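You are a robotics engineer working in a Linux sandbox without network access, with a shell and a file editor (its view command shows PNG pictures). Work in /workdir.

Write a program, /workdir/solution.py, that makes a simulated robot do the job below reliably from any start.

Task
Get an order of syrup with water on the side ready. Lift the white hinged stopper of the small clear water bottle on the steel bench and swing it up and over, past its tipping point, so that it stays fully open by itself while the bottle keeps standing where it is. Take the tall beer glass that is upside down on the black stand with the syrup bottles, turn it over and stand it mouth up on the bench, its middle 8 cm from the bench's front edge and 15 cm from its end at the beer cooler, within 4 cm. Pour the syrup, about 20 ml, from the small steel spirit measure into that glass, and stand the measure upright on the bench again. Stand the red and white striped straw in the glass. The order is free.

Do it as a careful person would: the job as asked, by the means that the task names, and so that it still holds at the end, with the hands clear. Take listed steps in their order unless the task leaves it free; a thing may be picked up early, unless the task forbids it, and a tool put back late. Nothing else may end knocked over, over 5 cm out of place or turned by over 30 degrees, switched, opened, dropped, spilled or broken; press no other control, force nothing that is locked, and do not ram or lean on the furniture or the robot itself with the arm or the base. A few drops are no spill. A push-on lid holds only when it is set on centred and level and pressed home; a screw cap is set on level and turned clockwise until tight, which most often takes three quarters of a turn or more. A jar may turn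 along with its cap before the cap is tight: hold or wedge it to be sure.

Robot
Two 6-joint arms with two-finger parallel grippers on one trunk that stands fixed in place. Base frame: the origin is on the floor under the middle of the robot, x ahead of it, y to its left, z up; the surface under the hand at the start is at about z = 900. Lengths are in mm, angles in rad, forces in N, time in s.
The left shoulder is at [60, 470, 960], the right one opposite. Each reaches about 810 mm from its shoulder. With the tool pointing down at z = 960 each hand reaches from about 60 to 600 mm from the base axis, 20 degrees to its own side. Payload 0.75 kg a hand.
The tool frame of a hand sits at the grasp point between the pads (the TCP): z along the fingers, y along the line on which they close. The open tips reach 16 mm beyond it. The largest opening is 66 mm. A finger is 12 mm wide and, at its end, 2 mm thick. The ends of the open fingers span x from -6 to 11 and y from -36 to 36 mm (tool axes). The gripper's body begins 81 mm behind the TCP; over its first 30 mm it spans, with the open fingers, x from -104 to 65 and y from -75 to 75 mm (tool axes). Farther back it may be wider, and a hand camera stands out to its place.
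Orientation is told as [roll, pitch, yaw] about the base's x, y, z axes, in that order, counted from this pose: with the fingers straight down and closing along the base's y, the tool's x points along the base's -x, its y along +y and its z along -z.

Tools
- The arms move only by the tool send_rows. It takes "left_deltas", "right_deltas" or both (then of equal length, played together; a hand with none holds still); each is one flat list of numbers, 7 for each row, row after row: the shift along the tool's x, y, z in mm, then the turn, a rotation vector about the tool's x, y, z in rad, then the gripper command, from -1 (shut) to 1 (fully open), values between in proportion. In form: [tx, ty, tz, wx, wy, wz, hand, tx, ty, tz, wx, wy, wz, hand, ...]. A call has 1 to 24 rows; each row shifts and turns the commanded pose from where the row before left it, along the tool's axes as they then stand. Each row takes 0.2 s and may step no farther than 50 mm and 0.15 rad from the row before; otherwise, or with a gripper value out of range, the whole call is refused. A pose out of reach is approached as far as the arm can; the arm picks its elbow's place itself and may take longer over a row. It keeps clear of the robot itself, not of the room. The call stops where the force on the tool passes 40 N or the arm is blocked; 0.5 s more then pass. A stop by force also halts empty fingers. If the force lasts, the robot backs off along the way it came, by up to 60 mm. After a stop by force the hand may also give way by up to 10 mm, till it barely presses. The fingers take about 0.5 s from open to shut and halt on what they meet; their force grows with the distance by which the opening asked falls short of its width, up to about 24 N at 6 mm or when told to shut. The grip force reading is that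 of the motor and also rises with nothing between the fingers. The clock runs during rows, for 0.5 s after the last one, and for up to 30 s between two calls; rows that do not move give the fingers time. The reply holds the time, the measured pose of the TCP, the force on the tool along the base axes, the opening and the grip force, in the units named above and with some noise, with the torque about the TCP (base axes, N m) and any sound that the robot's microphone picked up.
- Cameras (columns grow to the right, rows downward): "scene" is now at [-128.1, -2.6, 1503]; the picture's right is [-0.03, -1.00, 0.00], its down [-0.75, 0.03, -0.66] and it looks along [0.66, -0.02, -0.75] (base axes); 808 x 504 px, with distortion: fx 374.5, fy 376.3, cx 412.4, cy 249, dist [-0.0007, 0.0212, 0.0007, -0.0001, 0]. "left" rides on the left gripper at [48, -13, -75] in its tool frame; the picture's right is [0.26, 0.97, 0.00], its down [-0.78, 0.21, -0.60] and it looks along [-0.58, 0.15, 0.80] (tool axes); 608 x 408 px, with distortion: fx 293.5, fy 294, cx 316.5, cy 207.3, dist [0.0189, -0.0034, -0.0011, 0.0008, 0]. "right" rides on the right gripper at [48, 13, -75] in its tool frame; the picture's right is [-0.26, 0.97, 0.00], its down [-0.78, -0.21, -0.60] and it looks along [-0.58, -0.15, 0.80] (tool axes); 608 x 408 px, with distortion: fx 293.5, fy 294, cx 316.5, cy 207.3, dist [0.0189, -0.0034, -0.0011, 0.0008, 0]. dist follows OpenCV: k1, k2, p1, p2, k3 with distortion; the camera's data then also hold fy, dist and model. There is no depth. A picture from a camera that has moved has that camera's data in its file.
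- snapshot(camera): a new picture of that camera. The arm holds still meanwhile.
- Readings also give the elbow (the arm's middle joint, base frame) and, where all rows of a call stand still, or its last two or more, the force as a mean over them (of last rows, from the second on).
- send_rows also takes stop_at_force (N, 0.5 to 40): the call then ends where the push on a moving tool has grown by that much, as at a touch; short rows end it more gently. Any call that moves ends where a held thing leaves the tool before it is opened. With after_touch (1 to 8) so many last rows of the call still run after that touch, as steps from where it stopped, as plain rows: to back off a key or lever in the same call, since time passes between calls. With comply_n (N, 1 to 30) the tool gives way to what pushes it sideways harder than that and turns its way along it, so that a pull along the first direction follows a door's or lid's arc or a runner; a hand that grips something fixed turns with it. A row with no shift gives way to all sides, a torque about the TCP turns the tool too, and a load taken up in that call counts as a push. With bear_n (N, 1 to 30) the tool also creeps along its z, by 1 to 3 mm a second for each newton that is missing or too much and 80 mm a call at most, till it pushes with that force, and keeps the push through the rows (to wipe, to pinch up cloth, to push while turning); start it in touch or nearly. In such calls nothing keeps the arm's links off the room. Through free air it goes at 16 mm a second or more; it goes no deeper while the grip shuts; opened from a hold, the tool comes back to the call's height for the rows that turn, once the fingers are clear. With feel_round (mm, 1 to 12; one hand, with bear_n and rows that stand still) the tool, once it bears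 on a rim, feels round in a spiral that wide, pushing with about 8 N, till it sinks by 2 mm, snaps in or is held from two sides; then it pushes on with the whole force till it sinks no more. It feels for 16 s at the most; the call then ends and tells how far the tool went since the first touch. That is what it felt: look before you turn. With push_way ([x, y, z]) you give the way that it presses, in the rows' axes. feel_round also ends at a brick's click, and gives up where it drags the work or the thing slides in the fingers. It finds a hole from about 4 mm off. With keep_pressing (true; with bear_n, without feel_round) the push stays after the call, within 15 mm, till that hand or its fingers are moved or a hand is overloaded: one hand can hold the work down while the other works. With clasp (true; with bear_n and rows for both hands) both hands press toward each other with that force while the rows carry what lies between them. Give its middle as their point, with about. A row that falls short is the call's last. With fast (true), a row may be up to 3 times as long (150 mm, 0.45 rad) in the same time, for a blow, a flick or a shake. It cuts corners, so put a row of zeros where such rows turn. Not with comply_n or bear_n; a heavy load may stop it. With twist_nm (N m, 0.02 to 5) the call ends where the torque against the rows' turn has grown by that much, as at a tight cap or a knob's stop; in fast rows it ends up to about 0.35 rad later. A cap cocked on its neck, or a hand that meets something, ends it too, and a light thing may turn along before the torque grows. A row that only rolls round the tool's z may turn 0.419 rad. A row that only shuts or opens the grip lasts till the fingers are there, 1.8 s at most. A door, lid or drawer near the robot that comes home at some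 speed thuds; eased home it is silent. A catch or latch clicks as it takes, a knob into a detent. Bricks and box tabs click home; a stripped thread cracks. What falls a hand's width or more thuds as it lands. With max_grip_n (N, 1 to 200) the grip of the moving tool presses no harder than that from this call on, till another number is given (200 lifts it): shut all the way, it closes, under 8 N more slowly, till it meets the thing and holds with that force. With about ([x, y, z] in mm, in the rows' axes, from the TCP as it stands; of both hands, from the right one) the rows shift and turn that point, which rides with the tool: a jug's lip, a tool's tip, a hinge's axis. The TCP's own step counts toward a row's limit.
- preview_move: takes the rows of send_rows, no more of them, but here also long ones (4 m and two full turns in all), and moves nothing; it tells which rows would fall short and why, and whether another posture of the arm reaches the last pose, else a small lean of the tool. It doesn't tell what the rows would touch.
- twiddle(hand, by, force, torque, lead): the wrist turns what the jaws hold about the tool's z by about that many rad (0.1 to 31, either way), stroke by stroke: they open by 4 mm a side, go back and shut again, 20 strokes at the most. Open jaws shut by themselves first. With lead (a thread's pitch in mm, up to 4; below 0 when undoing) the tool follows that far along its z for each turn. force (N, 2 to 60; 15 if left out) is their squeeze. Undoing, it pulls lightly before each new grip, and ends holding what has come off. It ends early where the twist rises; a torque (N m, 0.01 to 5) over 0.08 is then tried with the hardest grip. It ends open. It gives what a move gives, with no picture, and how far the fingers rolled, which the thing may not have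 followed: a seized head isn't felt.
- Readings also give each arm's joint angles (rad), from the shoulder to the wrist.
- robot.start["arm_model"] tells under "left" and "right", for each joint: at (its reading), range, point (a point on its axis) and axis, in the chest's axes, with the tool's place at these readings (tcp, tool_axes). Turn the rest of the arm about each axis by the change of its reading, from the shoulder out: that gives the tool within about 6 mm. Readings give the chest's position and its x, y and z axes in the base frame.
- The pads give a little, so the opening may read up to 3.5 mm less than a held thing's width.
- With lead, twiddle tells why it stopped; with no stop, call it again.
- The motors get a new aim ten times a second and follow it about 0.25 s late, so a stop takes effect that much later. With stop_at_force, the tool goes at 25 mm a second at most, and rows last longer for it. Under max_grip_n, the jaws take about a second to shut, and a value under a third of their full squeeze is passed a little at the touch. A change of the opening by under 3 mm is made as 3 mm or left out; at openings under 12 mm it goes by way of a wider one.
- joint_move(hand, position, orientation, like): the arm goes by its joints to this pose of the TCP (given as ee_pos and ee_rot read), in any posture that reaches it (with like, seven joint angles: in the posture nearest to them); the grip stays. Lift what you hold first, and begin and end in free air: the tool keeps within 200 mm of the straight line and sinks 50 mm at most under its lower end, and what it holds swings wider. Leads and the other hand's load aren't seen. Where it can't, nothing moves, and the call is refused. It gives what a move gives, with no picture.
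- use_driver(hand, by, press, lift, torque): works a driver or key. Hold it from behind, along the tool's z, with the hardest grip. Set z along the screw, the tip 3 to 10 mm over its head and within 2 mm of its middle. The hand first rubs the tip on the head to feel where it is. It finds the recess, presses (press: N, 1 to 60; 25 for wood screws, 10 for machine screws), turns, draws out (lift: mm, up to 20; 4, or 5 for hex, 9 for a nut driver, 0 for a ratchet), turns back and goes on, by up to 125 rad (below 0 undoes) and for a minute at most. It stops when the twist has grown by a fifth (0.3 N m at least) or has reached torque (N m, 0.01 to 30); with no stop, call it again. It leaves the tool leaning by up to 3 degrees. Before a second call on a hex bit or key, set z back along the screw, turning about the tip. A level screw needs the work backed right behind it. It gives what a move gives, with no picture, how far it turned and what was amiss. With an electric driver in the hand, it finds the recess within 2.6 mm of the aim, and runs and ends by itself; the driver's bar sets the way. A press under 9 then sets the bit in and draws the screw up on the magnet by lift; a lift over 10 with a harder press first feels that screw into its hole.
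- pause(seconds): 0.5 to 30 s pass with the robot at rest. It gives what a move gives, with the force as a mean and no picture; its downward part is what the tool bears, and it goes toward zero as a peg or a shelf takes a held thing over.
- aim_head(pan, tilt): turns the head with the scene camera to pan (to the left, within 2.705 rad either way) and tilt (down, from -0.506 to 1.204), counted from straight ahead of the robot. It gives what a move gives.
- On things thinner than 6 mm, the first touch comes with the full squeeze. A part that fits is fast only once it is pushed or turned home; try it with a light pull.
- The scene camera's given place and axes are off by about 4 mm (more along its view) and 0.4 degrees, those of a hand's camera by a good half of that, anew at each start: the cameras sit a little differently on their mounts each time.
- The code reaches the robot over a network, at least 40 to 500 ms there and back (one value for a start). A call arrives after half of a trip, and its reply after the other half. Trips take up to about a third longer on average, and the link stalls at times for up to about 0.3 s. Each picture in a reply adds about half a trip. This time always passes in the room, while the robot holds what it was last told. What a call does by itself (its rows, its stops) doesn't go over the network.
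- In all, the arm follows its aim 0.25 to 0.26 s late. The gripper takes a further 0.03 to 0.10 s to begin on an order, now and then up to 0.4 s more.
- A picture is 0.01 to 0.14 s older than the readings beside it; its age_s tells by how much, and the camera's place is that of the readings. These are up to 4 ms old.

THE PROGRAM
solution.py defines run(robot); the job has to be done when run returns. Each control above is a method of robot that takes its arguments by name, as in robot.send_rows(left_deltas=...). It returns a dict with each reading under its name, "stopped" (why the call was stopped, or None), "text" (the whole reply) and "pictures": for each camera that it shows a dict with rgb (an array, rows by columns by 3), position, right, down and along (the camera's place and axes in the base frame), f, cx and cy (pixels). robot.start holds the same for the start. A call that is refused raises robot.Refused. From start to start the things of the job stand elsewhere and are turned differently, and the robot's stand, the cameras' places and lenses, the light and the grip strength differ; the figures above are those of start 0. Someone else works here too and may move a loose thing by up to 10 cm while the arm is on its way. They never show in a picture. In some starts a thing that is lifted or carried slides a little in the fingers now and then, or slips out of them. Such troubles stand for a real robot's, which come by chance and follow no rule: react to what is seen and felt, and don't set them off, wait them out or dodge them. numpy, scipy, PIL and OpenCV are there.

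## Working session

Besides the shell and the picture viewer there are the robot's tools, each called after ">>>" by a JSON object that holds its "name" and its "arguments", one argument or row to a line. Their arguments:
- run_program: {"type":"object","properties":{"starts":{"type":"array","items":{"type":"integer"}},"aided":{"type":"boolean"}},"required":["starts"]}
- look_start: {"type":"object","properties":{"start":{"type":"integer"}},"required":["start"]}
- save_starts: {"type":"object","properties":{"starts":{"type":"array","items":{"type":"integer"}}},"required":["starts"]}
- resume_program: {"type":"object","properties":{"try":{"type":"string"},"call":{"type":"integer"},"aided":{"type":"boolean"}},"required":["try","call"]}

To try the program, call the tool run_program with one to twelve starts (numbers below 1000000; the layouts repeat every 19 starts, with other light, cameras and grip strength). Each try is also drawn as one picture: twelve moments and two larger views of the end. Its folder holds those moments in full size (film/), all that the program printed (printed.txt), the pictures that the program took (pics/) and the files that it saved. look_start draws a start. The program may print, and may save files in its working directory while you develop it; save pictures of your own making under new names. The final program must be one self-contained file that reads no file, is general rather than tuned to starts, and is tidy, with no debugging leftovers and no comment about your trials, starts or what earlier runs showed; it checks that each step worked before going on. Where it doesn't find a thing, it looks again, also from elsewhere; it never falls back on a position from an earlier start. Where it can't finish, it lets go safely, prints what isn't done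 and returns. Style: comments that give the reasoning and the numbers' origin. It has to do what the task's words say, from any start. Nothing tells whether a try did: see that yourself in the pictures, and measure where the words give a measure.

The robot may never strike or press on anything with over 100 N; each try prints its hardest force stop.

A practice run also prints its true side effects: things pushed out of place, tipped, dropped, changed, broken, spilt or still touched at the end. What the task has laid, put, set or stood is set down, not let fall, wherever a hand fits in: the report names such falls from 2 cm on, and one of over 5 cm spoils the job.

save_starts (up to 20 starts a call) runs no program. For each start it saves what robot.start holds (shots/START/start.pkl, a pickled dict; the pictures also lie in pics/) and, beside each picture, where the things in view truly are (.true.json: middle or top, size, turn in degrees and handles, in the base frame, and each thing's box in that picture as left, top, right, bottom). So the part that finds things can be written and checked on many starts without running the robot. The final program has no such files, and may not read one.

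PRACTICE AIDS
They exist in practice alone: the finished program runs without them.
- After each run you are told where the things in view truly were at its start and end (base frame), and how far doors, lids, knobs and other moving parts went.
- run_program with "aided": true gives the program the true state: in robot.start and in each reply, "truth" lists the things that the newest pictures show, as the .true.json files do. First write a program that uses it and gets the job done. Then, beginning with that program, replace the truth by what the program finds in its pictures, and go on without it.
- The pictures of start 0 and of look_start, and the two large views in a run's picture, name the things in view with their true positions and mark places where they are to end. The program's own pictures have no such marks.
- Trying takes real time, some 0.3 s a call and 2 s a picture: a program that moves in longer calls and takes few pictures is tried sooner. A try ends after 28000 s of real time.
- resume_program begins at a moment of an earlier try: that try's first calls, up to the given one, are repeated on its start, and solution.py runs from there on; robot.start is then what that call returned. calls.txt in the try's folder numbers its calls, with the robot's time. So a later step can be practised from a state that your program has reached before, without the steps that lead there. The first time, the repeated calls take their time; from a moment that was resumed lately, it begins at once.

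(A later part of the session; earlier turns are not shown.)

```bash
cd /workdir/dev; cat parts/a_base.py parts/b_arm.py
```

```text
"""Gets an order of syrup with water on the side ready (lengths in mm, base frame)."""
import copy
import warnings
from collections import Counter
from contextlib import suppress

import cv2
import numpy as np
from scipy.ndimage import maximum_filter, uniform_filter1d
from scipy.optimize import least_squares, minimize
from scipy.spatial.distance import cdist
from scipy.spatial.transform import Rotation

TOP = 900.0                                # height of the bench and of the black stand
EX, EY, UP = np.eye(3)
FINGERS_DOWN = np.diag([-1.0, 1.0, -1.0])  # the tool's axes at roll = pitch = yaw = 0
FULL_GAP = 66.0


class Trouble(Exception):
    """A step can't go on as planned."""


def unit(v):
    return v / np.linalg.norm(v, axis=-1, keepdims=True)


def cross(a, b):
    """Cross products along the last axis; several times faster than numpy's for short lists."""
    return a[..., [1, 2, 0]] * b[..., [2, 0, 1]] - a[..., [2, 0, 1]] * b[..., [1, 2, 0]]


def turn(vector):
    """Rotation matrix of a rotation vector."""
    return cv2.Rodrigues(np.array(vector, float))[0]


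def turn_of(matrix):
    return Rotation.from_matrix(matrix).as_rotvec()


def squared(matrix):
    """The rotation nearest to a matrix of rounded axes."""
    u, _, vt = np.linalg.svd(matrix)
    return u @ vt


def heading(yaw):
    return np.array([np.cos(np.radians(yaw)), np.sin(np.radians(yaw)), 0.0])


def aim(yaw, down, roll=0.0):
    """Tool axes for fingers that point toward yaw and so far down (degrees).

    At roll 0 the jaws close level and the hand's camera is underneath; at 180 it is on top.
    """
    yaw, down, roll = np.radians([yaw, down - 90.0, roll])
    return turn(yaw * UP) @ turn(down * EY) @ FINGERS_DOWN @ turn(roll * UP)


def level(yaw, axis, lean=0.0):
    """Tool axes toward yaw that stand a held thing upright, or lean its foot forward by so many degrees."""
    return aim(yaw, np.degrees(np.arctan2(-axis[2], abs(axis[0]))) - lean, 180 * (axis[0] > 0))


def yaw_of(way):
    return np.degrees(np.arctan2(way[1], way[0]))


def back(pose, distance):
    """A pose, which is the TCP's place and the tool's axes, drawn back along its fingers."""
    return pose[0] - distance * pose[1][:, 2], pose[1]


def raised(pose, height):
    return pose[0] + height * UP, pose[1]


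def angle_between(a, b):
    return np.degrees(np.arccos(np.clip(unit(a) @ unit(b), -1.0, 1.0)))


class View:
    """A picture with its camera. The calibration keeps place and axes up to date."""

    def __init__(self, name, picture):
        self.name, self.rgb = name, np.asarray(picture["rgb"])
        self.told_place = np.array(picture["position"], float)
        self.told_axes = squared(np.array([picture[k] for k in ("right", "down", "along")], float).T)
        self.place, self.axes = self.told_place, self.told_axes
        self.focal = np.array([picture["f"], picture.get("fy", picture["f"])], float)
        self.centre = np.array([picture["cx"], picture["cy"]], float)
        self.dist = np.array(picture.get("dist", np.zeros(5)), float)
        # On a log scale, contrasts don't depend on the brightness of the light.
        self.grey = np.log(cv2.cvtColor(self.rgb, cv2.COLOR_RGB2GRAY).astype(np.float32) + 10)
        self.free = np.ones(self.grey.shape, np.uint8)  # 0 where the robot hides the room
        self.free[:3] = self.free[-3:] = self.free[:, :3] = self.free[:, -3:] = 0
        self.joints, self.fields = None, {}

    def pixels(self, points):
        local = (np.asarray(points, float) - self.place) @ self.axes
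        depth = np.maximum(local[..., 2], 1e-3)
        x, y = np.clip(local[..., 0] / depth, -2, 2), np.clip(local[..., 1] / depth, -2, 2)
        k1, k2, p1, p2, k3 = self.dist
        r = x * x + y * y
        gain = 1 + r * (k1 + r * (k2 + r * k3))
        return np.stack([x * gain + 2 * p1 * x * y + p2 * (r + 2 * x * x),
                         y * gain + 2 * p2 * x * y + p1 * (r + 2 * y * y)], -1) * self.focal + self.centre

    def rays(self, pixels):
        plain = (np.asarray(pixels, float) - self.centre) / self.focal
        xy = cv2.undistortPoints(plain.reshape(-1, 1, 2), np.eye(3), self.dist)[:, 0]
        return unit(np.c_[xy, np.ones(len(xy))]) @ self.axes.T

    def sample(self, image, points):
        """Values of an image of this view at a grid of points in the room."""
        uv = self.pixels(points).astype(np.float32)
        return cv2.remap(image, uv[..., 0], uv[..., 1], cv2.INTER_LINEAR)

    def hide(self, points, margin=4):
        """Marks the outline of a convex part of the robot as hiding the room."""
        points = points[(points - self.place) @ self.axes[:, 2] > 3]
        if len(points) >= 3:
            hull = cv2.convexHull(np.rint(self.pixels(points)).astype(np.int32))
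            cv2.fillConvexPoly(self.free, hull, 0)
            cv2.polylines(self.free, [hull], True, 0, 2 * margin + 1)


def at_height(place, rays, z):
    """Where rays from a place meet the level z."""
    return place + rays * ((z - place[..., 2]) / rays[..., 2])[..., None]


def level_grid(x0, x1, y0, y1, step, z=TOP):
    x, y = np.meshgrid(np.arange(x0, x1, step), np.arange(y0, y1, step), indexing="ij")
    return np.stack([x, y, np.full(x.shape, z)], -1)



def around(place, reach):
    """Places 3 mm apart on the level of this one."""
    return place + level_grid(-reach, reach + 1, -reach, reach + 1, 3.0, 0.0).reshape(-1, 3)

# --- The arm -------------------------------------------------------------------------------

REAL_JOINTS = [0, 1, 3, 4, 5, 6]  # the third of the seven readings is a dummy
# From commanded against read joint angles: friction makes a joint trail by PLAY on either side
# of where gravity leaves it (SAG). Each is a fixed part and a part per metre of the hand's lever.
PLAY = np.array([[3.0, 2.0, 8.0, 3.0, 4.0, 4.0], [0, 37, 0, 0, 0, 0]]) / 1000
SAG = np.array([[0.0, -6.0, 6.0, 0.0, 0.0, 0.0], [0, 57, 0, 52, 27, 0]]) / 1000
# The hand's shape in tool axes, from the task's figures and from pictures of one hand taken by
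# the other. A finger is a V frame, given as sections (z, x from, x to, inner y, outer y).
FINGER = [(16, -4, 10, 0, 3), (0, -10, 15, 1, 8), (-20, -19, 23, 2, 14),
          (-40, -27, 30, 3, 21), (-60, -30, 31, 3, 24)]
HAND_BLOCKS = [((-31, 31), (-75, 75), (-97, -66)),       # rail
               ((31, 65), (-28, 28), (-92, -64)),        # camera
               ((-110, -62), (-23, 23), (-138, -92)),    # bracket opposite the camera
               ((-62, 26), (-22, 22), (-138, -100))]     # motor


def block_points(block):
    """Points no more than 22 mm apart on the faces of a box."""
    sides = [np.linspace(a, b, int(np.ceil((b - a) / 22)) + 1) for a, b in block]
    points = np.stack(np.meshgrid(*sides), -1).reshape(-1, 3)
    return points[np.isin(points, np.ravel(block)).any(1)]


def finger_points(gap, side):
    return np.array([[x, side * (gap / 2 + y), z] for z, *s in FINGER for x in s[:2] for y in s[2:]], float)


HAND_POINTS = np.vstack([block_points(block) for block in HAND_BLOCKS])
NO_LOAD = np.zeros((0, 4))


def levers(tcp, tool, points, axes):
    """The lever in metres about each joint of the hand's weight, which lies 100 behind the TCP."""
    return cross(tcp - 100 * tool[:, 2] - points, axes)[:, 2] / 1000


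class Arm:
    """One arm. Its joints and poses are the true ones: the readings, corrected by errors.

    errors holds the six joints' offsets, the foot's shift (x, y, z) and lean (about x, y), and
    how far the second to fifth joint flex for each metre of the hand's lever.
    """

    def __init__(self, robot, side):
        self.robot, self.side = robot, side
        model, chest = robot.start["arm_model"][side], np.array(robot.start["chest position"])
        self.model_at, self.limits, points, axes = (
            np.array(model[key], float)[REAL_JOINTS] for key in ("at", "range", "point", "axis"))
        self.model_points, self.model_axes = points + chest, unit(axes)
        self.model_tcp, self.model_tool = model["tcp"] + chest, squared(np.array(model["tool_axes"]).T)
        view = View(side, robot.start["pictures"][side])
        self.mount_place = self.model_tool.T @ (view.place - self.model_tcp)
        self.mount_axes = self.model_tool.T @ view.axes
        self.errors = np.zeros(15)
        self.way, self.bias = np.zeros(6), np.zeros((2, 6))  # each joint's last direction; see follow
        self.command, self.grip = self.model_at.copy(), 1.0
        self.thing = self.foot = self.axis = None  # what is held, with its foot and axis in tool axes
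        self.load = NO_LOAD  # balls (centre in tool axes, radius) that outline it
        self.origin, self.trail = None, []  # where its foot was taken from, and the joints passed since
        self.read(robot.start)
        self.ideal = copy.copy(self)  # the arm as its controller takes it to be

    def read(self, reply):
        self.reading = np.array(reply[self.side + "_joint angles"], float)[REAL_JOINTS]
        self.gap = reply[self.side + "_finger_gap"]

    def _check_grip(self):
        if self.thing and self.gap < self.thing.gaps[0]:
            name, self.thing, self.load = self.thing.name, None, NO_LOAD
            raise Trouble(f"the {name} has slipped out of the fingers")

    @property
    def offset(self):
        return self.errors[:6]

    @property
    def joints(self):
        return self.reading + self.offset

    def chain(self, joints, errors=None):
        """The TCP, the tool's axes, and each joint's point and axis."""
        rotation, shift, points, axes = np.eye(3), np.zeros(3), np.empty((6, 3)), np.empty((6, 3))
        for i, angle in enumerate(joints - self.model_at):
            points[i], axes[i] = rotation @ self.model_points[i] + shift, rotation @ self.model_axes[i]
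            rotation = rotation @ turn(self.model_axes[i] * angle)
            shift = points[i] - rotation @ self.model_points[i]
        errors = self.errors if errors is None else errors
        tcp, tool = rotation @ self.model_tcp + shift, rotation @ self.model_tool
        spins = axes * (np.r_[0, errors[11:], 0] * levers(tcp, tool, points, axes))[:, None]
        spins[0] = errors[9], errors[10], 0
        return tcp + errors[6:9] + cross(spins, tcp - points).sum(0), turn(spins.sum(0)) @ tool, points, axes

    def pose(self, joints=None):
        return self.chain(self.joints if joints is None else joints)[:2]

    def solve(self, place, tool, near):
        """The joints for a pose, in the posture of near; None if it is out of reach."""
        joints = np.array(near, float)
        for _ in range(30):
            tcp, now, points, axes = self.chain(joints)
            error = np.r_[(place - tcp) / 300, turn_of(tool @ now.T)]  # 300 mm count as 1 rad
            if np.abs(error).max() < 1e-4:
                return joints
            jacobian = np.r_[cross(axes, tcp - points).T / 300, axes.T]
            step = jacobian.T @ np.linalg.solve(jacobian @ jacobian.T + 1e-5 * np.eye(6), error)
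            joints += step * min(1.0, 0.6 / np.abs(step).max())
        return None

    def slack(self, joints):
        """How near any joint comes to the end of its range."""
        motor = np.asarray(joints) - self.offset
        return np.minimum(motor - self.limits[:, 0], self.limits[:, 1] - motor).min()

    def postures(self, place, tool):
        """The joints for a pose with the elbow up, for either bend of the wrist."""
        wrist = place - 200 * tool[:, 2] - self.model_points[1]  # the wrist is 200 behind the TCP
        if np.linalg.norm(wrist) > 595:  # upper arm 306 and forearm 300, not quite straight
            return []
        waist = np.arctan2(wrist[1], wrist[0]) * self.model_axes[0, 2]
        joints = self.solve(place, tool, [waist, 0.0, 1.6, 0.5, 0.8, 0.0])
        if joints is None or joints[2] < 0.1:
            return []
        both = [(j + np.pi) % (2 * np.pi) - np.pi
                for j in (joints, joints * [1, 1, 1, 1, -1, 1] + [0, 0, 0, np.pi, 0, np.pi])]
        both = [self.solve(place, tool, j) for j in both]
        return [j for j in both if j is not None and self.slack(j) > 0.04]

    def track(self, poses, near):
        """The joints along poses; None where one is out of reach or the wrist would flip."""
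        path = []
        for place, tool in poses:
            joints = self.solve(place, tool, near)
            if joints is None or self.slack(joints) < 0.01 or joints[4] * np.sign(near[4]) < 0.12 or joints[2] < 0.35:
                return None
            path.append(joints)
            near = joints
        return path

    def balls(self, joints, gap, load=None, fingers=True):
        """Points with radii that outline the arm, its hand and its load."""
        tcp, tool, points, _ = self.chain(joints)
        hand = np.vstack([HAND_POINTS] + [finger_points(gap, side) for side in (-1, 1) if fingers])
        local = np.vstack([np.c_[hand, np.zeros(len(hand))], [[0, 0, -150, 36], [0, 0, -190, 40]],
                           self.load if load is None else load])
        shoulder, elbow, wrist = points[1], points[2], points[4]
        share = np.linspace(0, 1, 9)[:, None]
        links = np.vstack([np.c_[wrist + (elbow - wrist) * share, [40] * 4 + [30] * 5],
                           np.c_[elbow + (shoulder - elbow) * share[:6], [38] * 6]])
        return np.vstack([np.c_[tcp + local[:, :3] @ tool.T, local[:, 3]], links])

    def hull(self):
        """A few large balls that cover the arm as it stands."""
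        tcp, tool = self.pose()
        hand = np.array([(0, 0, -15, 30 + self.gap / 4), (0, -45, -78, 46), (0, 45, -78, 46), (45, 0, -78, 34),
                         (-85, 0, -115, 40), (-20, 0, -120, 48)])
        return np.vstack([np.c_[tcp + hand[:, :3] @ tool.T, hand[:, 3]], self.balls(self.joints, 0)[-15:]])

    def _rows(self, commands):
        """Rows that lead the command through these motor angles, cut to the length allowed."""
        rows, (place, tool) = [], self.ideal.pose(self.command)
        for command in commands:
            goal, goal_tool = self.ideal.pose(command)
            spin = turn_of(tool.T @ goal_tool)
            count = int(max(np.linalg.norm(goal - place) / 48, np.linalg.norm(spin) / 0.145)) + 1
            shift = (goal - place) / count
            for _ in range(count):
                rows.append([*(tool.T @ shift), *(spin / count), self.grip])
                tool = tool @ turn(spin / count)
            place, tool, self.command = goal, goal_tool, command
        return np.array(rows)

    def _command_for(self, joints):
        """The motor angles to ask for, so that the arm comes to rest at these joints."""
        factors = np.array([np.ones(6), levers(*self.chain(joints))])
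        sag, play = (SAG * factors).sum(0), (PLAY * np.abs(factors)).sum(0)
        bias = (self.bias[0] * (1 - self.way) + self.bias[1] * (1 + self.way)) / 2
        return joints - self.offset - sag - bias + play * self.way

    def _send(self, rows, **options):
        for first in range(0, len(rows), 24):
            reply = self.robot.send_rows(
                **{self.side + "_deltas": rows[first:first + 24].ravel().tolist()}, **options)
            self.read(reply)
            if reply["stopped"] or self.thing and self.gap < self.thing.gaps[0]:
                self.command = self.reading
                self.jump(self.joints)
                raise Trouble(f"the {self.side} arm was stopped: {reply['stopped']}")

    def jump(self, joints):
        """A move by the joints. Rows are relative; this also tells where the command now stands."""
        self.way = np.zeros(6)
        command = self._command_for(joints)
        place, tool = self.ideal.pose(command)
        with warnings.catch_warnings():
            warnings.simplefilter("ignore")  # a level hand has no unique angles; any will do
            angles = Rotation.from_matrix(tool @ FINGERS_DOWN).as_euler("xyz")
        reply = self.robot.joint_move(hand=self.side, position=place.tolist(), orientation=angles.tolist(),
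                                      like=np.insert(command, 2, 0.0).tolist())
        self.read(reply)
        self.command = command
        self.trail.append(joints)
        self._check_grip()
        if reply["stopped"] or np.abs(self.joints - joints).max() > 0.5:
            self.command = self.reading
            raise Trouble(f"the {self.side} arm didn't reach its posture: {reply['stopped']}")

    def follow(self, path, learn=1.0):
        """Plays joint vectors, one a row, with friction and sag fed forward.

        What a joint still lacks at the end is learnt as a bias for its direction, and half of
        it for the other. Nothing must be learnt where the hand may bear on something.
        """
        commands, before, start = [], self.joints, self.reading
        for joints in path:
            self.way = np.clip(self.way + (joints - before) / 0.002, -1, 1)
            commands.append(self._command_for(joints))
            before = joints
        self._send(self._rows(commands))
        self.trail += path[5:-1:6] + path[-1:]
        lack = np.clip(self.joints - path[-1], -0.03, 0.03)
        lack *= learn * ((np.abs(self.reading - start) > 0.004) | (np.abs(lack) > 0.0025))
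        self.bias += lack * (0.75 + 0.25 * np.array([-self.way, self.way]))

    def line(self, place, tool=None, speed=100.0, spin=0.5, learn=1.0):
        """Goes straight to a pose, easing in and out; speeds are peaks, per second."""
        start = self.pose()
        self.sweep(eased(start, (place, start[1] if tool is None else tool), speed, spin), learn)

    def sweep(self, poses, learn=1.0):
        """Passes through poses that lie 0.2 s apart."""
        path = self.track(poses, self.joints)
        if path is None:
            raise Trouble(f"the {self.side} arm has no way to {np.round(poses[-1][0])}")
        self.follow(path, learn)

    def go(self, place, tool=None, speed=100.0, spin=0.5, within=1.5):
        """A straight move, then small ones until the hand is within so many mm."""
        tool = self.pose()[1] if tool is None else tool
        for _ in range(5):
            self.line(place, tool, speed, spin)
            tcp, now = self.pose()
            if np.linalg.norm(tcp - place) < within and np.linalg.norm(turn_of(now.T @ tool)) < 0.01 * within:
                return
            speed, spin = min(speed, 30.0), min(spin, 0.2)

    def touch_down(self, place, tool, beyond):
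        """Lowers the hand to where it should bear on the bench, and on; tells whether it met something."""
        self.go(place + 14 * UP, tool, 50)
        self.line(place + 7 * UP, tool, 20)  # learns how the joints trail on the way down
        for depth in np.arange(0.0, beyond + 4, 4):
            self.line(place - depth * UP, tool, 15, learn=0)
            lag = self.pose()[0][2] - place[2] + depth
            print('   touch', depth, round(lag, 2), self.pose()[0] - place, self.robot.last[self.side + '_force'])  #D
            if lag > 3.5:  # in free air it is under 2
                self.line(place + (lag - depth - 1) * UP, tool, 15, learn=0)
                return True
        return False

    def swing(self, goal):
        """Goes straight in joint space."""
        start = self.joints
        count = int(np.max(np.abs(goal - start) / [0.07, 0.07, 0.09, 0.12, 0.1, 0.14]) * 1.5) + 2
        path = [start + (goal - start) * share for share in ease(count)]
        if min(abs(joints[4]) for joints in [start] + path) > 0.25:
            return self.follow(path, 0.4)  # at speed, much of what is lacking is chance
        # With the wrist nearly straight, tool poses don't tell the posture: go by the joints,
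        # in short legs so that the way stays the one that was checked.
        legs = int(np.max(np.abs(goal - start) / [0.6, 0.6, 0.6, 1.3, 0.9, 1.8])) + 1
        for leg in range(1, legs + 1):
            joints = start + (goal - start) * leg / legs
            if abs(joints[4]) < 0.12:
                joints[4] = np.copysign(0.12, goal[4])
            self.jump(joints)

    def set_gap(self, gap, force=200.0, wait=1):
        """Opens or shuts the fingers; returns the opening that they came to."""
        self.grip = float(np.clip(2 * gap / FULL_GAP - 1, -1, 1))
        self._send(np.array([[0.0] * 6 + [self.grip]] * wait), max_grip_n=force)
        return self.gap

    def hold(self, thing, foot, axis):
        """Notes how a thing lies in the hand, from its foot and axis in the room.

        The flat pads centre it between them and turn it into their plane.
        """
        tcp, tool = self.pose()
        self.thing, self.foot, self.axis = thing, tool.T @ (foot - tcp) * [1, 0, 1], unit(tool.T @ axis * [1, 0, 1])
        self.load = thing.load(self.foot, self.axis)

    def held(self):
        """The held thing's foot and axis in the room."""
        tcp, tool = self.pose()
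        return tcp + tool @ self.foot, tool @ self.axis

    def take(self, thing, foot, axis, force=200.0):
        if not thing.gaps[0] <= self.set_gap(0, force, 5) <= thing.gaps[1]:
            raise Trouble(f"the fingers shut to {self.gap} mm, so not on the {thing.name}")
        self.hold(thing, foot, axis)
        self.origin, self.trail = foot, [self.joints]

    def release(self, gap=FULL_GAP):
        self.thing, self.load = None, NO_LOAD
        self.set_gap(gap, wait=4)


def ease(count):
    share = np.arange(1, count + 1) / count
    return share * share * (3 - 2 * share)


def between(start, goal, shares):
    spin = turn_of(goal[1] @ start[1].T)
    return [(start[0] + (goal[0] - start[0]) * share, turn(spin * share) @ start[1]) for share in shares]


def eased(start, goal, speed, spin):
    """Poses 0.2 s apart from start to goal. The easing peaks at 1.5 times the mean speed."""
    seconds = 1.5 * max(np.linalg.norm(goal[0] - start[0]) / speed,
                        np.linalg.norm(turn_of(goal[1] @ start[1].T)) / spin)
    return between(start, goal, ease(max(2, int(np.ceil(seconds / 0.2)))))
```

```bash
cd /workdir/dev; cat parts/c_calib.py parts/d_find.py parts/d_round.py
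```

```text
# --- Calibration ---------------------------------------------------------------------------

CELL = 1.5  # mm a pixel in the views of the bench from above


def scratches(view, grid, reach, corner):
    """The fine texture of the bench as seen from above, and where it can be seen."""
    seen = (view.sample(view.free, grid) > 0) & (np.linalg.norm(grid - view.place, axis=-1) < reach)
    seen &= (grid[..., 0] > corner[0] + 6) & (grid[..., 1] < corner[1] - 2)  # the gleam of the edges wanders
    seen = cv2.erode(seen.astype(np.uint8), np.ones((7, 7), np.uint8))
    grey = view.sample(view.grey, grid)
    # Scratches are 2 mm wide and 2 % brighter than the steel; stronger edges mustn't outweigh them.
    fine = cv2.GaussianBlur(grey, (0, 0), 1.0) - cv2.GaussianBlur(grey, (0, 0), 3.5)
    return np.tanh(fine / 0.02) * seen, seen


class Calibration:
    """Finds the joints' offsets and the cameras' mounts by matching the bench's scratches.

    The readings are off by degrees, but by constant joint offsets. A scratch that the scene
    camera and a hand's camera both see must lie at one place on the bench, and a few pictures
    from unlike postures then fix all offsets and mounts to about a millimetre.
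    """

    # Expected size of each unknown, from the task's figures: the scene camera's shift and turn,
    # then for each arm its errors and its camera's shift and turn.
    ARM_SPREAD = np.r_[[0.012] * 3, [0.06] * 3, [1.5] * 3, [0.006] * 2, [0.012, 0.02, 0.06, 0.06]]
    SPREAD = np.r_[4, 4, 10, [0.007] * 3, np.tile(np.r_[ARM_SPREAD, 2, 2, 5, [0.004] * 3], 2)]

    def __init__(self, arms, scene, corner):
        self.arms, self.scene, self.corner = arms, scene, corner
        self.values, self.matches = np.zeros(len(self.SPREAD)), []

    def share(self, name, values):
        return values[6:27] if name == "left" else values[27:]

    def camera(self, view, values):
        if view.name == "scene":
            return view.told_place + view.told_axes @ values[:3], view.told_axes @ turn(values[3:6])
        arm, own = self.arms[view.name], self.share(view.name, values)
        tcp, tool = arm.chain(view.joints + own[:6], own[:15])[:2]
        return tcp + tool @ (arm.mount_place + arm.mount_axes @ own[15:18]), tool @ arm.mount_axes @ turn(own[18:])

    def correct(self, view):
        view.place, view.axes = self.camera(view, self.values)
        return view

    def _compare(self, view, grid, reference, search, half=16):
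        """For patches of 5 cm, their likeness to the scene picture at each shift."""
        # Beyond three camera heights the bench is seen at too flat an angle.
        texture, seen = scratches(view, grid, 3.2 * (view.place[2] - TOP), self.corner)
        points, likeness, edge = [], [], half + search
        for i in range(edge, grid.shape[0] - edge, half):
            for j in range(edge, grid.shape[1] - edge, half):
                if reference[i, j] != 0 and seen[i - half:i + half + 1, j - half:j + half + 1].mean() > 0.75:
                    points.append(grid[i, j])
                    likeness.append(cv2.matchTemplate(
                        reference[i - edge:i + edge + 1, j - edge:j + edge + 1],
                        texture[i - half:i + half + 1, j - half:j + half + 1], cv2.TM_CCOEFF_NORMED))
        return np.array(points), np.array(likeness)

    def _guesses(self, view, grid, reference, search=40):
        """Turns of the hand to try: none, then those up to 8 degrees that most patches agree on.

        They are about the wrist, since its joints have the largest offsets.
        """
        yield view.place, view.axes
        points, likeness = self._compare(view, grid, reference, search)
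        if len(points) < 12:
            return
        likeness = np.maximum(maximum_filter(likeness, (1, 5, 5)), 0) ** 2
        pick = np.linspace(0, len(points) - 1, min(len(points), 120)).astype(int)
        steps = np.radians(np.arange(-8.4, 8.5, 0.7))
        turns = np.stack(np.meshgrid(steps, steps, steps), -1).reshape(-1, 3)
        spins = Rotation.from_rotvec(turns).as_matrix()
        wrist = self.arms[view.name].chain(view.joints)[2][4]
        places = wrist + spins @ (view.place - wrist)
        rays = np.einsum("tij,pj->tpi", spins, points[pick] - view.place)
        shifts = at_height(places[:, None], rays, TOP) - points[pick]
        cells = np.rint(shifts[..., :2] / CELL).astype(int) + search
        inside = ((cells >= 0) & (cells <= 2 * search)).all(-1)
        cells = np.clip(cells, 0, 2 * search)
        votes = (likeness[pick, cells[..., 0], cells[..., 1]] * inside).sum(1)
        for _ in range(8):
            best = votes.argmax()
            yield places[best], spins[best] @ view.axes
            votes[np.median(np.linalg.norm(shifts - shifts[best], axis=-1), axis=1) < 9] = 0

    def _peaks(self, view, grid, reference, search):
        """Rays of the view, the scene picture's points that they match, and each match's weights."""
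        rays, targets, weights = [], [], []
        patches = list(zip(*self._compare(view, grid, reference, search)))
        for point, likeness in patches:
            i, j = np.unravel_index(likeness.argmax(), likeness.shape)
            if likeness[i, j] < 0.4 or min(i, j) == 0 or max(i, j) == 2 * search:
                continue
            m = likeness[i - 1:i + 2, j - 1:j + 2]
            mixed = (m[0, 2] + m[2, 0] - m[0, 0] - m[2, 2]) / 4
            bend = np.array([[2 * m[1, 1] - m[0, 1] - m[2, 1], mixed], [mixed, 2 * m[1, 1] - m[1, 0] - m[1, 2]]])
            sharpness, directions = np.linalg.eigh(bend)  # a lone scratch tells nothing along itself
            if sharpness[0] > 0.005:
                fine = np.clip(np.linalg.solve(bend, [m[2, 1] - m[0, 1], m[1, 2] - m[1, 0]]) / 2, -1, 1)
                rays.append(view.axes.T @ (point - view.place))
                targets.append(point + np.r_[(np.array([i, j]) - search + fine) * CELL, 0])
                weights.append((directions * np.sqrt(sharpness / 0.15)).T * m[1, 1])
        return np.array(rays), np.array(targets), np.array(weights), len(patches)

    @staticmethod
    def _misses(place, axes, rays, targets, weights):
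        return np.einsum("pij,pj->pi", weights, (at_height(place, rays @ axes.T, TOP) - targets)[:, :2])

    def _match(self, view, guess, grid, reference):
        """The matches that agree on one pose of the camera, starting from a guess; None if too few do."""
        trial = copy.copy(view)
        trial.place, trial.axes = guess
        for search in (8, 8, 6, 3):
            rays, targets, weights, patches = self._peaks(trial, grid, reference, search)
            if len(rays) < 12:
                return None
            fit = least_squares(  # matches are good to 0.4 mm; the camera's place is known to 15
                lambda v: np.r_[self._misses(trial.place + v[3:], turn(v[:3]) @ trial.axes, rays, targets,
                                             weights).ravel() / 0.4, (trial.place + v[3:] - view.place) / 15],
                np.zeros(6), loss="cauchy", x_scale=[0.01] * 3 + [3.0] * 3, max_nfev=30)
            trial.place, trial.axes = trial.place + fit.x[3:], turn(fit.x[:3]) @ trial.axes
        good = np.linalg.norm(self._misses(trial.place, trial.axes, rays, targets, weights), axis=1) < 0.8
        print('      match', view.name, good.sum(), len(good), patches)  #D
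        # At the right pose a quarter of all patches agree; a wrong one may still fit a twentieth.
        if good.sum() < max(20, 0.11 * patches, 0.6 * len(good)):
            return None
        return view, rays[good], (targets[good] - self.scene.place) @ self.scene.axes, weights[good]

    def add(self, view):
        """Takes a hand's picture into the calibration, if it shows enough of the bench."""
        x, y = self.corner[:2]
        grid = level_grid(x - 80, x + 560, y - 1150, y + 80, CELL)
        reference = scratches(self.scene, grid, 1300, self.corner)[0]
        for guess in self._guesses(self.correct(view), grid, reference):
            match = self._match(view, guess, grid, reference)
            if match:
                self.matches.append(match)
                self._adjust()
                return True
        return False

    def count(self, name):
        return sum(view.name == name for view, *_ in self.matches)

    def _adjust(self):
        def residuals(values):
            place, axes = self.camera(self.scene, values)
            parts = [values / self.SPREAD]
            for view, rays, scene_rays, weights in self.matches:
                targets = at_height(place, scene_rays @ axes.T, TOP)
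                misses = self._misses(*self.camera(view, values), rays, targets, weights).ravel()
                # A picture's matches share their errors, so it counts as 20 of them at most.
                # The soft limit at 1 mm keeps a falsely matched picture from winning.
                parts.append(misses / (1 + misses ** 2) ** 0.25 / 0.4 / np.sqrt(max(1, len(rays) / 20)))
            return np.concatenate(parts)

        self.values = least_squares(residuals, self.values, x_scale=self.SPREAD, max_nfev=15, ftol=1e-4).x
        self.correct(self.scene)
        for name, arm in self.arms.items():
            arm.errors = self.share(name, self.values)[:15].copy()


# --- Finding things ------------------------------------------------------------------------

def strong_peaks(values):
    return np.flatnonzero((values >= 0.4 * values.max()) & (values == maximum_filter(values, 15)))


def find_corner(scene):
    """The bench's front corner at the cooler, from its two edges as seen from above."""
    grid = level_grid(120, 800, -500, 560, 1.0)
    xs, ys = grid[:, 0, 0], grid[0, :, 1]
    grey = cv2.GaussianBlur(scene.sample(scene.grey, grid), (0, 0), 1.5)
    # Coming from the right, the end is the first long step from light steel to dark. Medians
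    # along an edge ignore whatever stands on it or crosses it.
    step = np.median(-np.gradient(grey, axis=1)[(xs > 380) & (xs < 650)], axis=0) * (ys > 50)
    end = strong_peaks(step)[0]
    # The front edge gleams. The drawers' edges below it run the same way, but seem nearer.
    profile = np.median(grey[:, max(0, end - 420):end - 10], axis=1)
    ridge = (2 * profile - np.roll(profile, 6) - np.roll(profile, -6)) * ((xs > 130) & (xs < 520))
    front = strong_peaks(ridge)[-1]
    if step[end] < 0.02 or ridge[front] < 0.06:
        return None
    return np.array([xs[front], ys[end], TOP])


def edge_field(view, blur):
    """For each pixel, cosine and sine of twice its edge's direction, times the edge's clarity.

    Glass and steel look lighter or darker than what is behind them, so only the direction counts.
    """
    if blur not in view.fields:
        gy, gx = np.gradient(cv2.GaussianBlur(view.grey, (0, 0), 0.8))
        power = gx * gx + gy * gy
        # The median is the picture's grain; an edge of a few times that counts nearly in full.
        power += 4 * np.median(power[view.free > 0]) + 1e-5
        field = cv2.GaussianBlur(np.dstack([gx * gx - gy * gy, 2 * gx * gy]) / power[..., None], (0, 0), blur)
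        view.fields[blur] = np.dstack([field * view.free[..., None], view.free]).astype(np.float32)
    return view.fields[blur]


def edge_support(view, points, tangents, blur):
    """How well edges run along the tangents at these points (-1 to 1), and whether they are in view."""
    uv = view.pixels(points)
    du, dv = np.moveaxis(view.pixels(points + tangents) - uv, -1, 0)
    uv = uv.astype(np.float32)
    cosine, sine, seen = np.moveaxis(cv2.remap(edge_field(view, blur), uv[..., 0], uv[..., 1], cv2.INTER_LINEAR), -1, 0)
    return (cosine * (dv * dv - du * du) - sine * 2 * du * dv) / (du * du + dv * dv + 1e-9), seen


def best_place(score, places):
    """Of places 3 mm apart on a level, the best by score(places, rough), refined to 0.4 mm."""
    rough, found = score(places, True), []
    for _ in range(4):
        best = places[rough.argmax()]
        rough[np.linalg.norm(places - best, axis=1) < 9] = -1
        for cell in (1.5, 0.4):
            near = best + level_grid(-3 * cell, 3.1 * cell, -3 * cell, 3.1 * cell, cell, 0.0).reshape(-1, 3)
            fine = score(near, False)
            best = near[fine.argmax()]
        found.append((best, fine.max()))
    return max(found, key=lambda pair: pair[1])


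def climb(score, start, steps):
    """The values near start with the highest score, and that score."""
    simplex = np.vstack([start, start + np.diag(steps)])
    fit = minimize(lambda values: -score(values), start, method="Nelder-Mead",
                   options={"initial_simplex": simplex, "xatol": 0.05, "fatol": 1e-3})
    return fit.x, -fit.fun


class Round:
    """A round thing: its profile and the rings that show on it, both as (height, radius).

    Fine rings show only from close by. The fingers come with an opening, and take it at the
    height grip, with that point of its axis at seat in tool axes; they then stop within gaps.
    """

    def __init__(self, name, profile, opening, grip, seat, gaps, rings=(), fine_rings=()):
        self.name, self.opening, self.grip, self.seat, self.gaps = name, opening, grip, np.array(seat), gaps
        self.rings, self.fine_rings = rings, fine_rings
        self.heights, self.radii = np.array(profile, float).T
        self.height = self.heights[-1]

    def radius(self, height):
        return np.interp(height, self.heights, self.radii)

    def grasp(self, foot, axis, tool):
        return foot + self.grip * axis - tool @ self.seat, tool

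    def outline(self, feet, axis, eye, step, close):
        """Points and tangents of the outline for each of the feet, and which of them can be seen."""
        sight = eye - feet
        rise = sight @ axis
        toward = sight - rise[:, None] * axis
        distance = np.linalg.norm(toward, axis=1)[:, None]
        toward = toward / distance
        aside = cross(axis, toward)

        def outward(angles):
            return np.cos(angles)[..., None] * toward[:, None] + np.sin(angles)[..., None] * aside[:, None]

        h = np.arange(self.heights[0] + step / 2, self.height, step)
        r, slope = self.radius(h), (self.radius(h + 1) - self.radius(h - 1)) / 2
        cosine = (r + slope * (rise[:, None] - h)) / distance  # where the line of sight grazes the wall
        parts = []
        for side in (-1, 1):
            out = outward(side * np.arccos(np.clip(cosine, -1, 1)))
            parts.append((h[:, None] * axis + r[:, None] * out, axis + slope[:, None] * out, np.abs(cosine) < 0.9))
        for height, radius in self.rings + self.fine_rings * close:
            # From close by, reflections streak the walls lengthwise, so the rings count for more.
            count = int((220 if close else 5 * radius) / step)
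            angles = np.linspace(-np.pi, np.pi, count, endpoint=False) + 0 * distance
            out = outward(angles)
            whole = rise > height if height else rise < 0  # from behind, only its near half shows
            whole &= (height, radius) in self.rings
            parts.append((height * axis + radius * out, cross(axis, out), whole[:, None] | (np.abs(angles) < 1.6)))
        points, tangents, shown = (np.concatenate(part, 1) for part in zip(*parts))
        return feet[:, None] + points, tangents, shown

    def scores(self, views, feet, axis, blur, step=3.0, close=False):
        """The mean edge support of the outline over the views, for each of the feet."""
        total, count = np.zeros(len(feet)), np.zeros(len(feet))
        for view in views:
            for first in range(0, len(feet), 4000):
                some = slice(first, first + 4000)
                points, tangents, shown = self.outline(feet[some], axis, view.place, step, close)
                support, seen = edge_support(view, points, tangents, blur)
                total[some] += (support * shown).sum(1) / shown.sum(1)
                count[some] += (seen * shown).sum(1) / shown.sum(1)
        return total / np.maximum(count, 0.6 * min(len(views), 4))  # a glimpse of a part isn't a sighting

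    def find(self, views, feet, axis=UP):
        return best_place(lambda some, rough: self.scores(views, some, axis, *((1.2, 7.0) if rough else (0.7,))), feet)

    def refine(self, view, foot, axis):
        """The foot within 10 of this one, in all three directions, that fits a close picture best.

        A hand's camera sits fast on the hand, so this is true to the fingers in any posture. Its
        height is known to some 3 mm, and a larger change of that has to be earned.
        """
        known_z = foot[2]
        sight = unit(foot + self.height / 2 * axis - view.place)
        aside = unit(cross(sight, axis))
        frame = np.array([1.5 * sight, aside, cross(sight, aside)])  # depth shows least
        for blur, cell, count in ((2.0, 1.25, 17), (1.0, 0.5, 7)):
            feet = foot + (np.indices((count,) * 3).reshape(3, -1).T - count // 2) * cell @ frame
            scores = self.scores([view], feet, axis, blur, close=True) - 0.001 * (feet[:, 2] - known_z) ** 2
            foot = feet[scores.argmax()]
        return foot, scores.max()

    def spot(self, view, foot, axis):
        """The foot in a close picture: near this one, unless a place within 110 fits clearly better."""
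        feet = around(foot, 110)
        rough, fits = self.scores([view], feet, axis, 2.5, 5.0, close=True), [self.refine(view, foot, axis)]
        for _ in range(3):
            rough[np.linalg.norm(feet - fits[-1][0], axis=1) < 15] = -1
            fits.append(self.refine(view, feet[rough.argmax()], axis))
        print('      spot', self.name, [(np.round(f - foot).tolist(), round(float(s), 2)) for f, s in fits])  #D
        return max(fits, key=lambda fit: fit[1] + 0.03 * (fit is fits[0]))[0]

    def in_hand(self, view, foot, axis, tool):
        """Its foot and axis near these, from a picture by the hand that holds it.

        Between flat pads it can shift along the tool's x and z and turn about its y. Small shifts
        and turns together look much alike, so each of the first 30 mm or degrees has to earn 0.003.
        """
        def placed(shifts, angle):
            now = turn(np.radians(angle) * tool[:, 1]) @ axis
            return foot + self.grip * (axis - now) + shifts @ tool.T, now

        def merits(shifts, angle, blur):
            return (self.scores([view], *placed(shifts, angle), blur, close=True)
                    - 0.003 * np.minimum(np.linalg.norm(shifts, axis=1) + abs(angle), 30))

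        grid = np.array([(x, 0, z) for x in np.arange(-self.grip, self.grip, 1.2) for z in range(-14, 15, 2)])
        rough = [(found.max(), *grid[found.argmax()], angle)
                 for angle in np.arange(-39, 40, 3.0) for found in [merits(grid, angle, 2.0)]]
        fits = [climb(lambda v: merits(v[None, :3], v[3], 1.0)[0] - 0.02 * v[1] ** 2, start[1:], [0.5, 0.5, 1.5, 2])
                for start in sorted(rough)[-5:]]
        best, score = max(fits, key=lambda fit: fit[1])
        print('      in hand', self.name, best, round(score, 2), round(merits(np.zeros((1, 3)), 0, 1.0)[0], 2))  #D
        return placed(best[:3], best[3])

    def load(self, foot, axis):
        """Points on the thing, as balls, from its foot and axis in tool axes."""
        heights = np.linspace(0, self.height, int(self.height / 20) + 1)
        out = unit(cross(axis, EY))
        return np.array([[*(foot + h * axis + self.radius(h) * (turn(axis * angle) @ out)), 0]
                         for h in heights for angle in np.arange(8) * np.pi / 4])


# Sizes are measured in close pictures. The glass is held where it is slim and straight, near its
# centre of mass, with little to spare on the way in, because the cooler is right beside it. Its
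# rings are the foot, the floor and the mouth. The measure is held by its waist. The straw's foot
# is its far end; it is held 20 from the other, and will stand out of the glass by 50.
GLASS_FLOOR = 12.0
GLASS = Round("glass", [(0, 25.3), (15, 24.3), (35, 23.3), (55, 23.7), (73, 25.3), (88, 26.8), (105, 28.4),
                        (120, 29.5), (140, 29), (158, 27.5)], opening=60.0, grip=64.0, seat=(0, 0, 4), gaps=(41, 55),
              rings=((0, 24), (GLASS_FLOOR, 22.6), (158, 27.5)))
MEASURE = Round("measure", [(0, 18.8), (36.5, 8.6), (88, 21.5)], opening=54.0, grip=36.5, seat=(2.5, 0, -1),
                gaps=(14, 34), rings=((0, 18.8), (88, 21.4)), fine_rings=((36.2, 8.7), (85.2, 20.7)))
STRAW = Round("straw", [(0, 3), (197, 3)], opening=30.0, grip=177.0, seat=(3, 0, 13), gaps=(2, 8))
```

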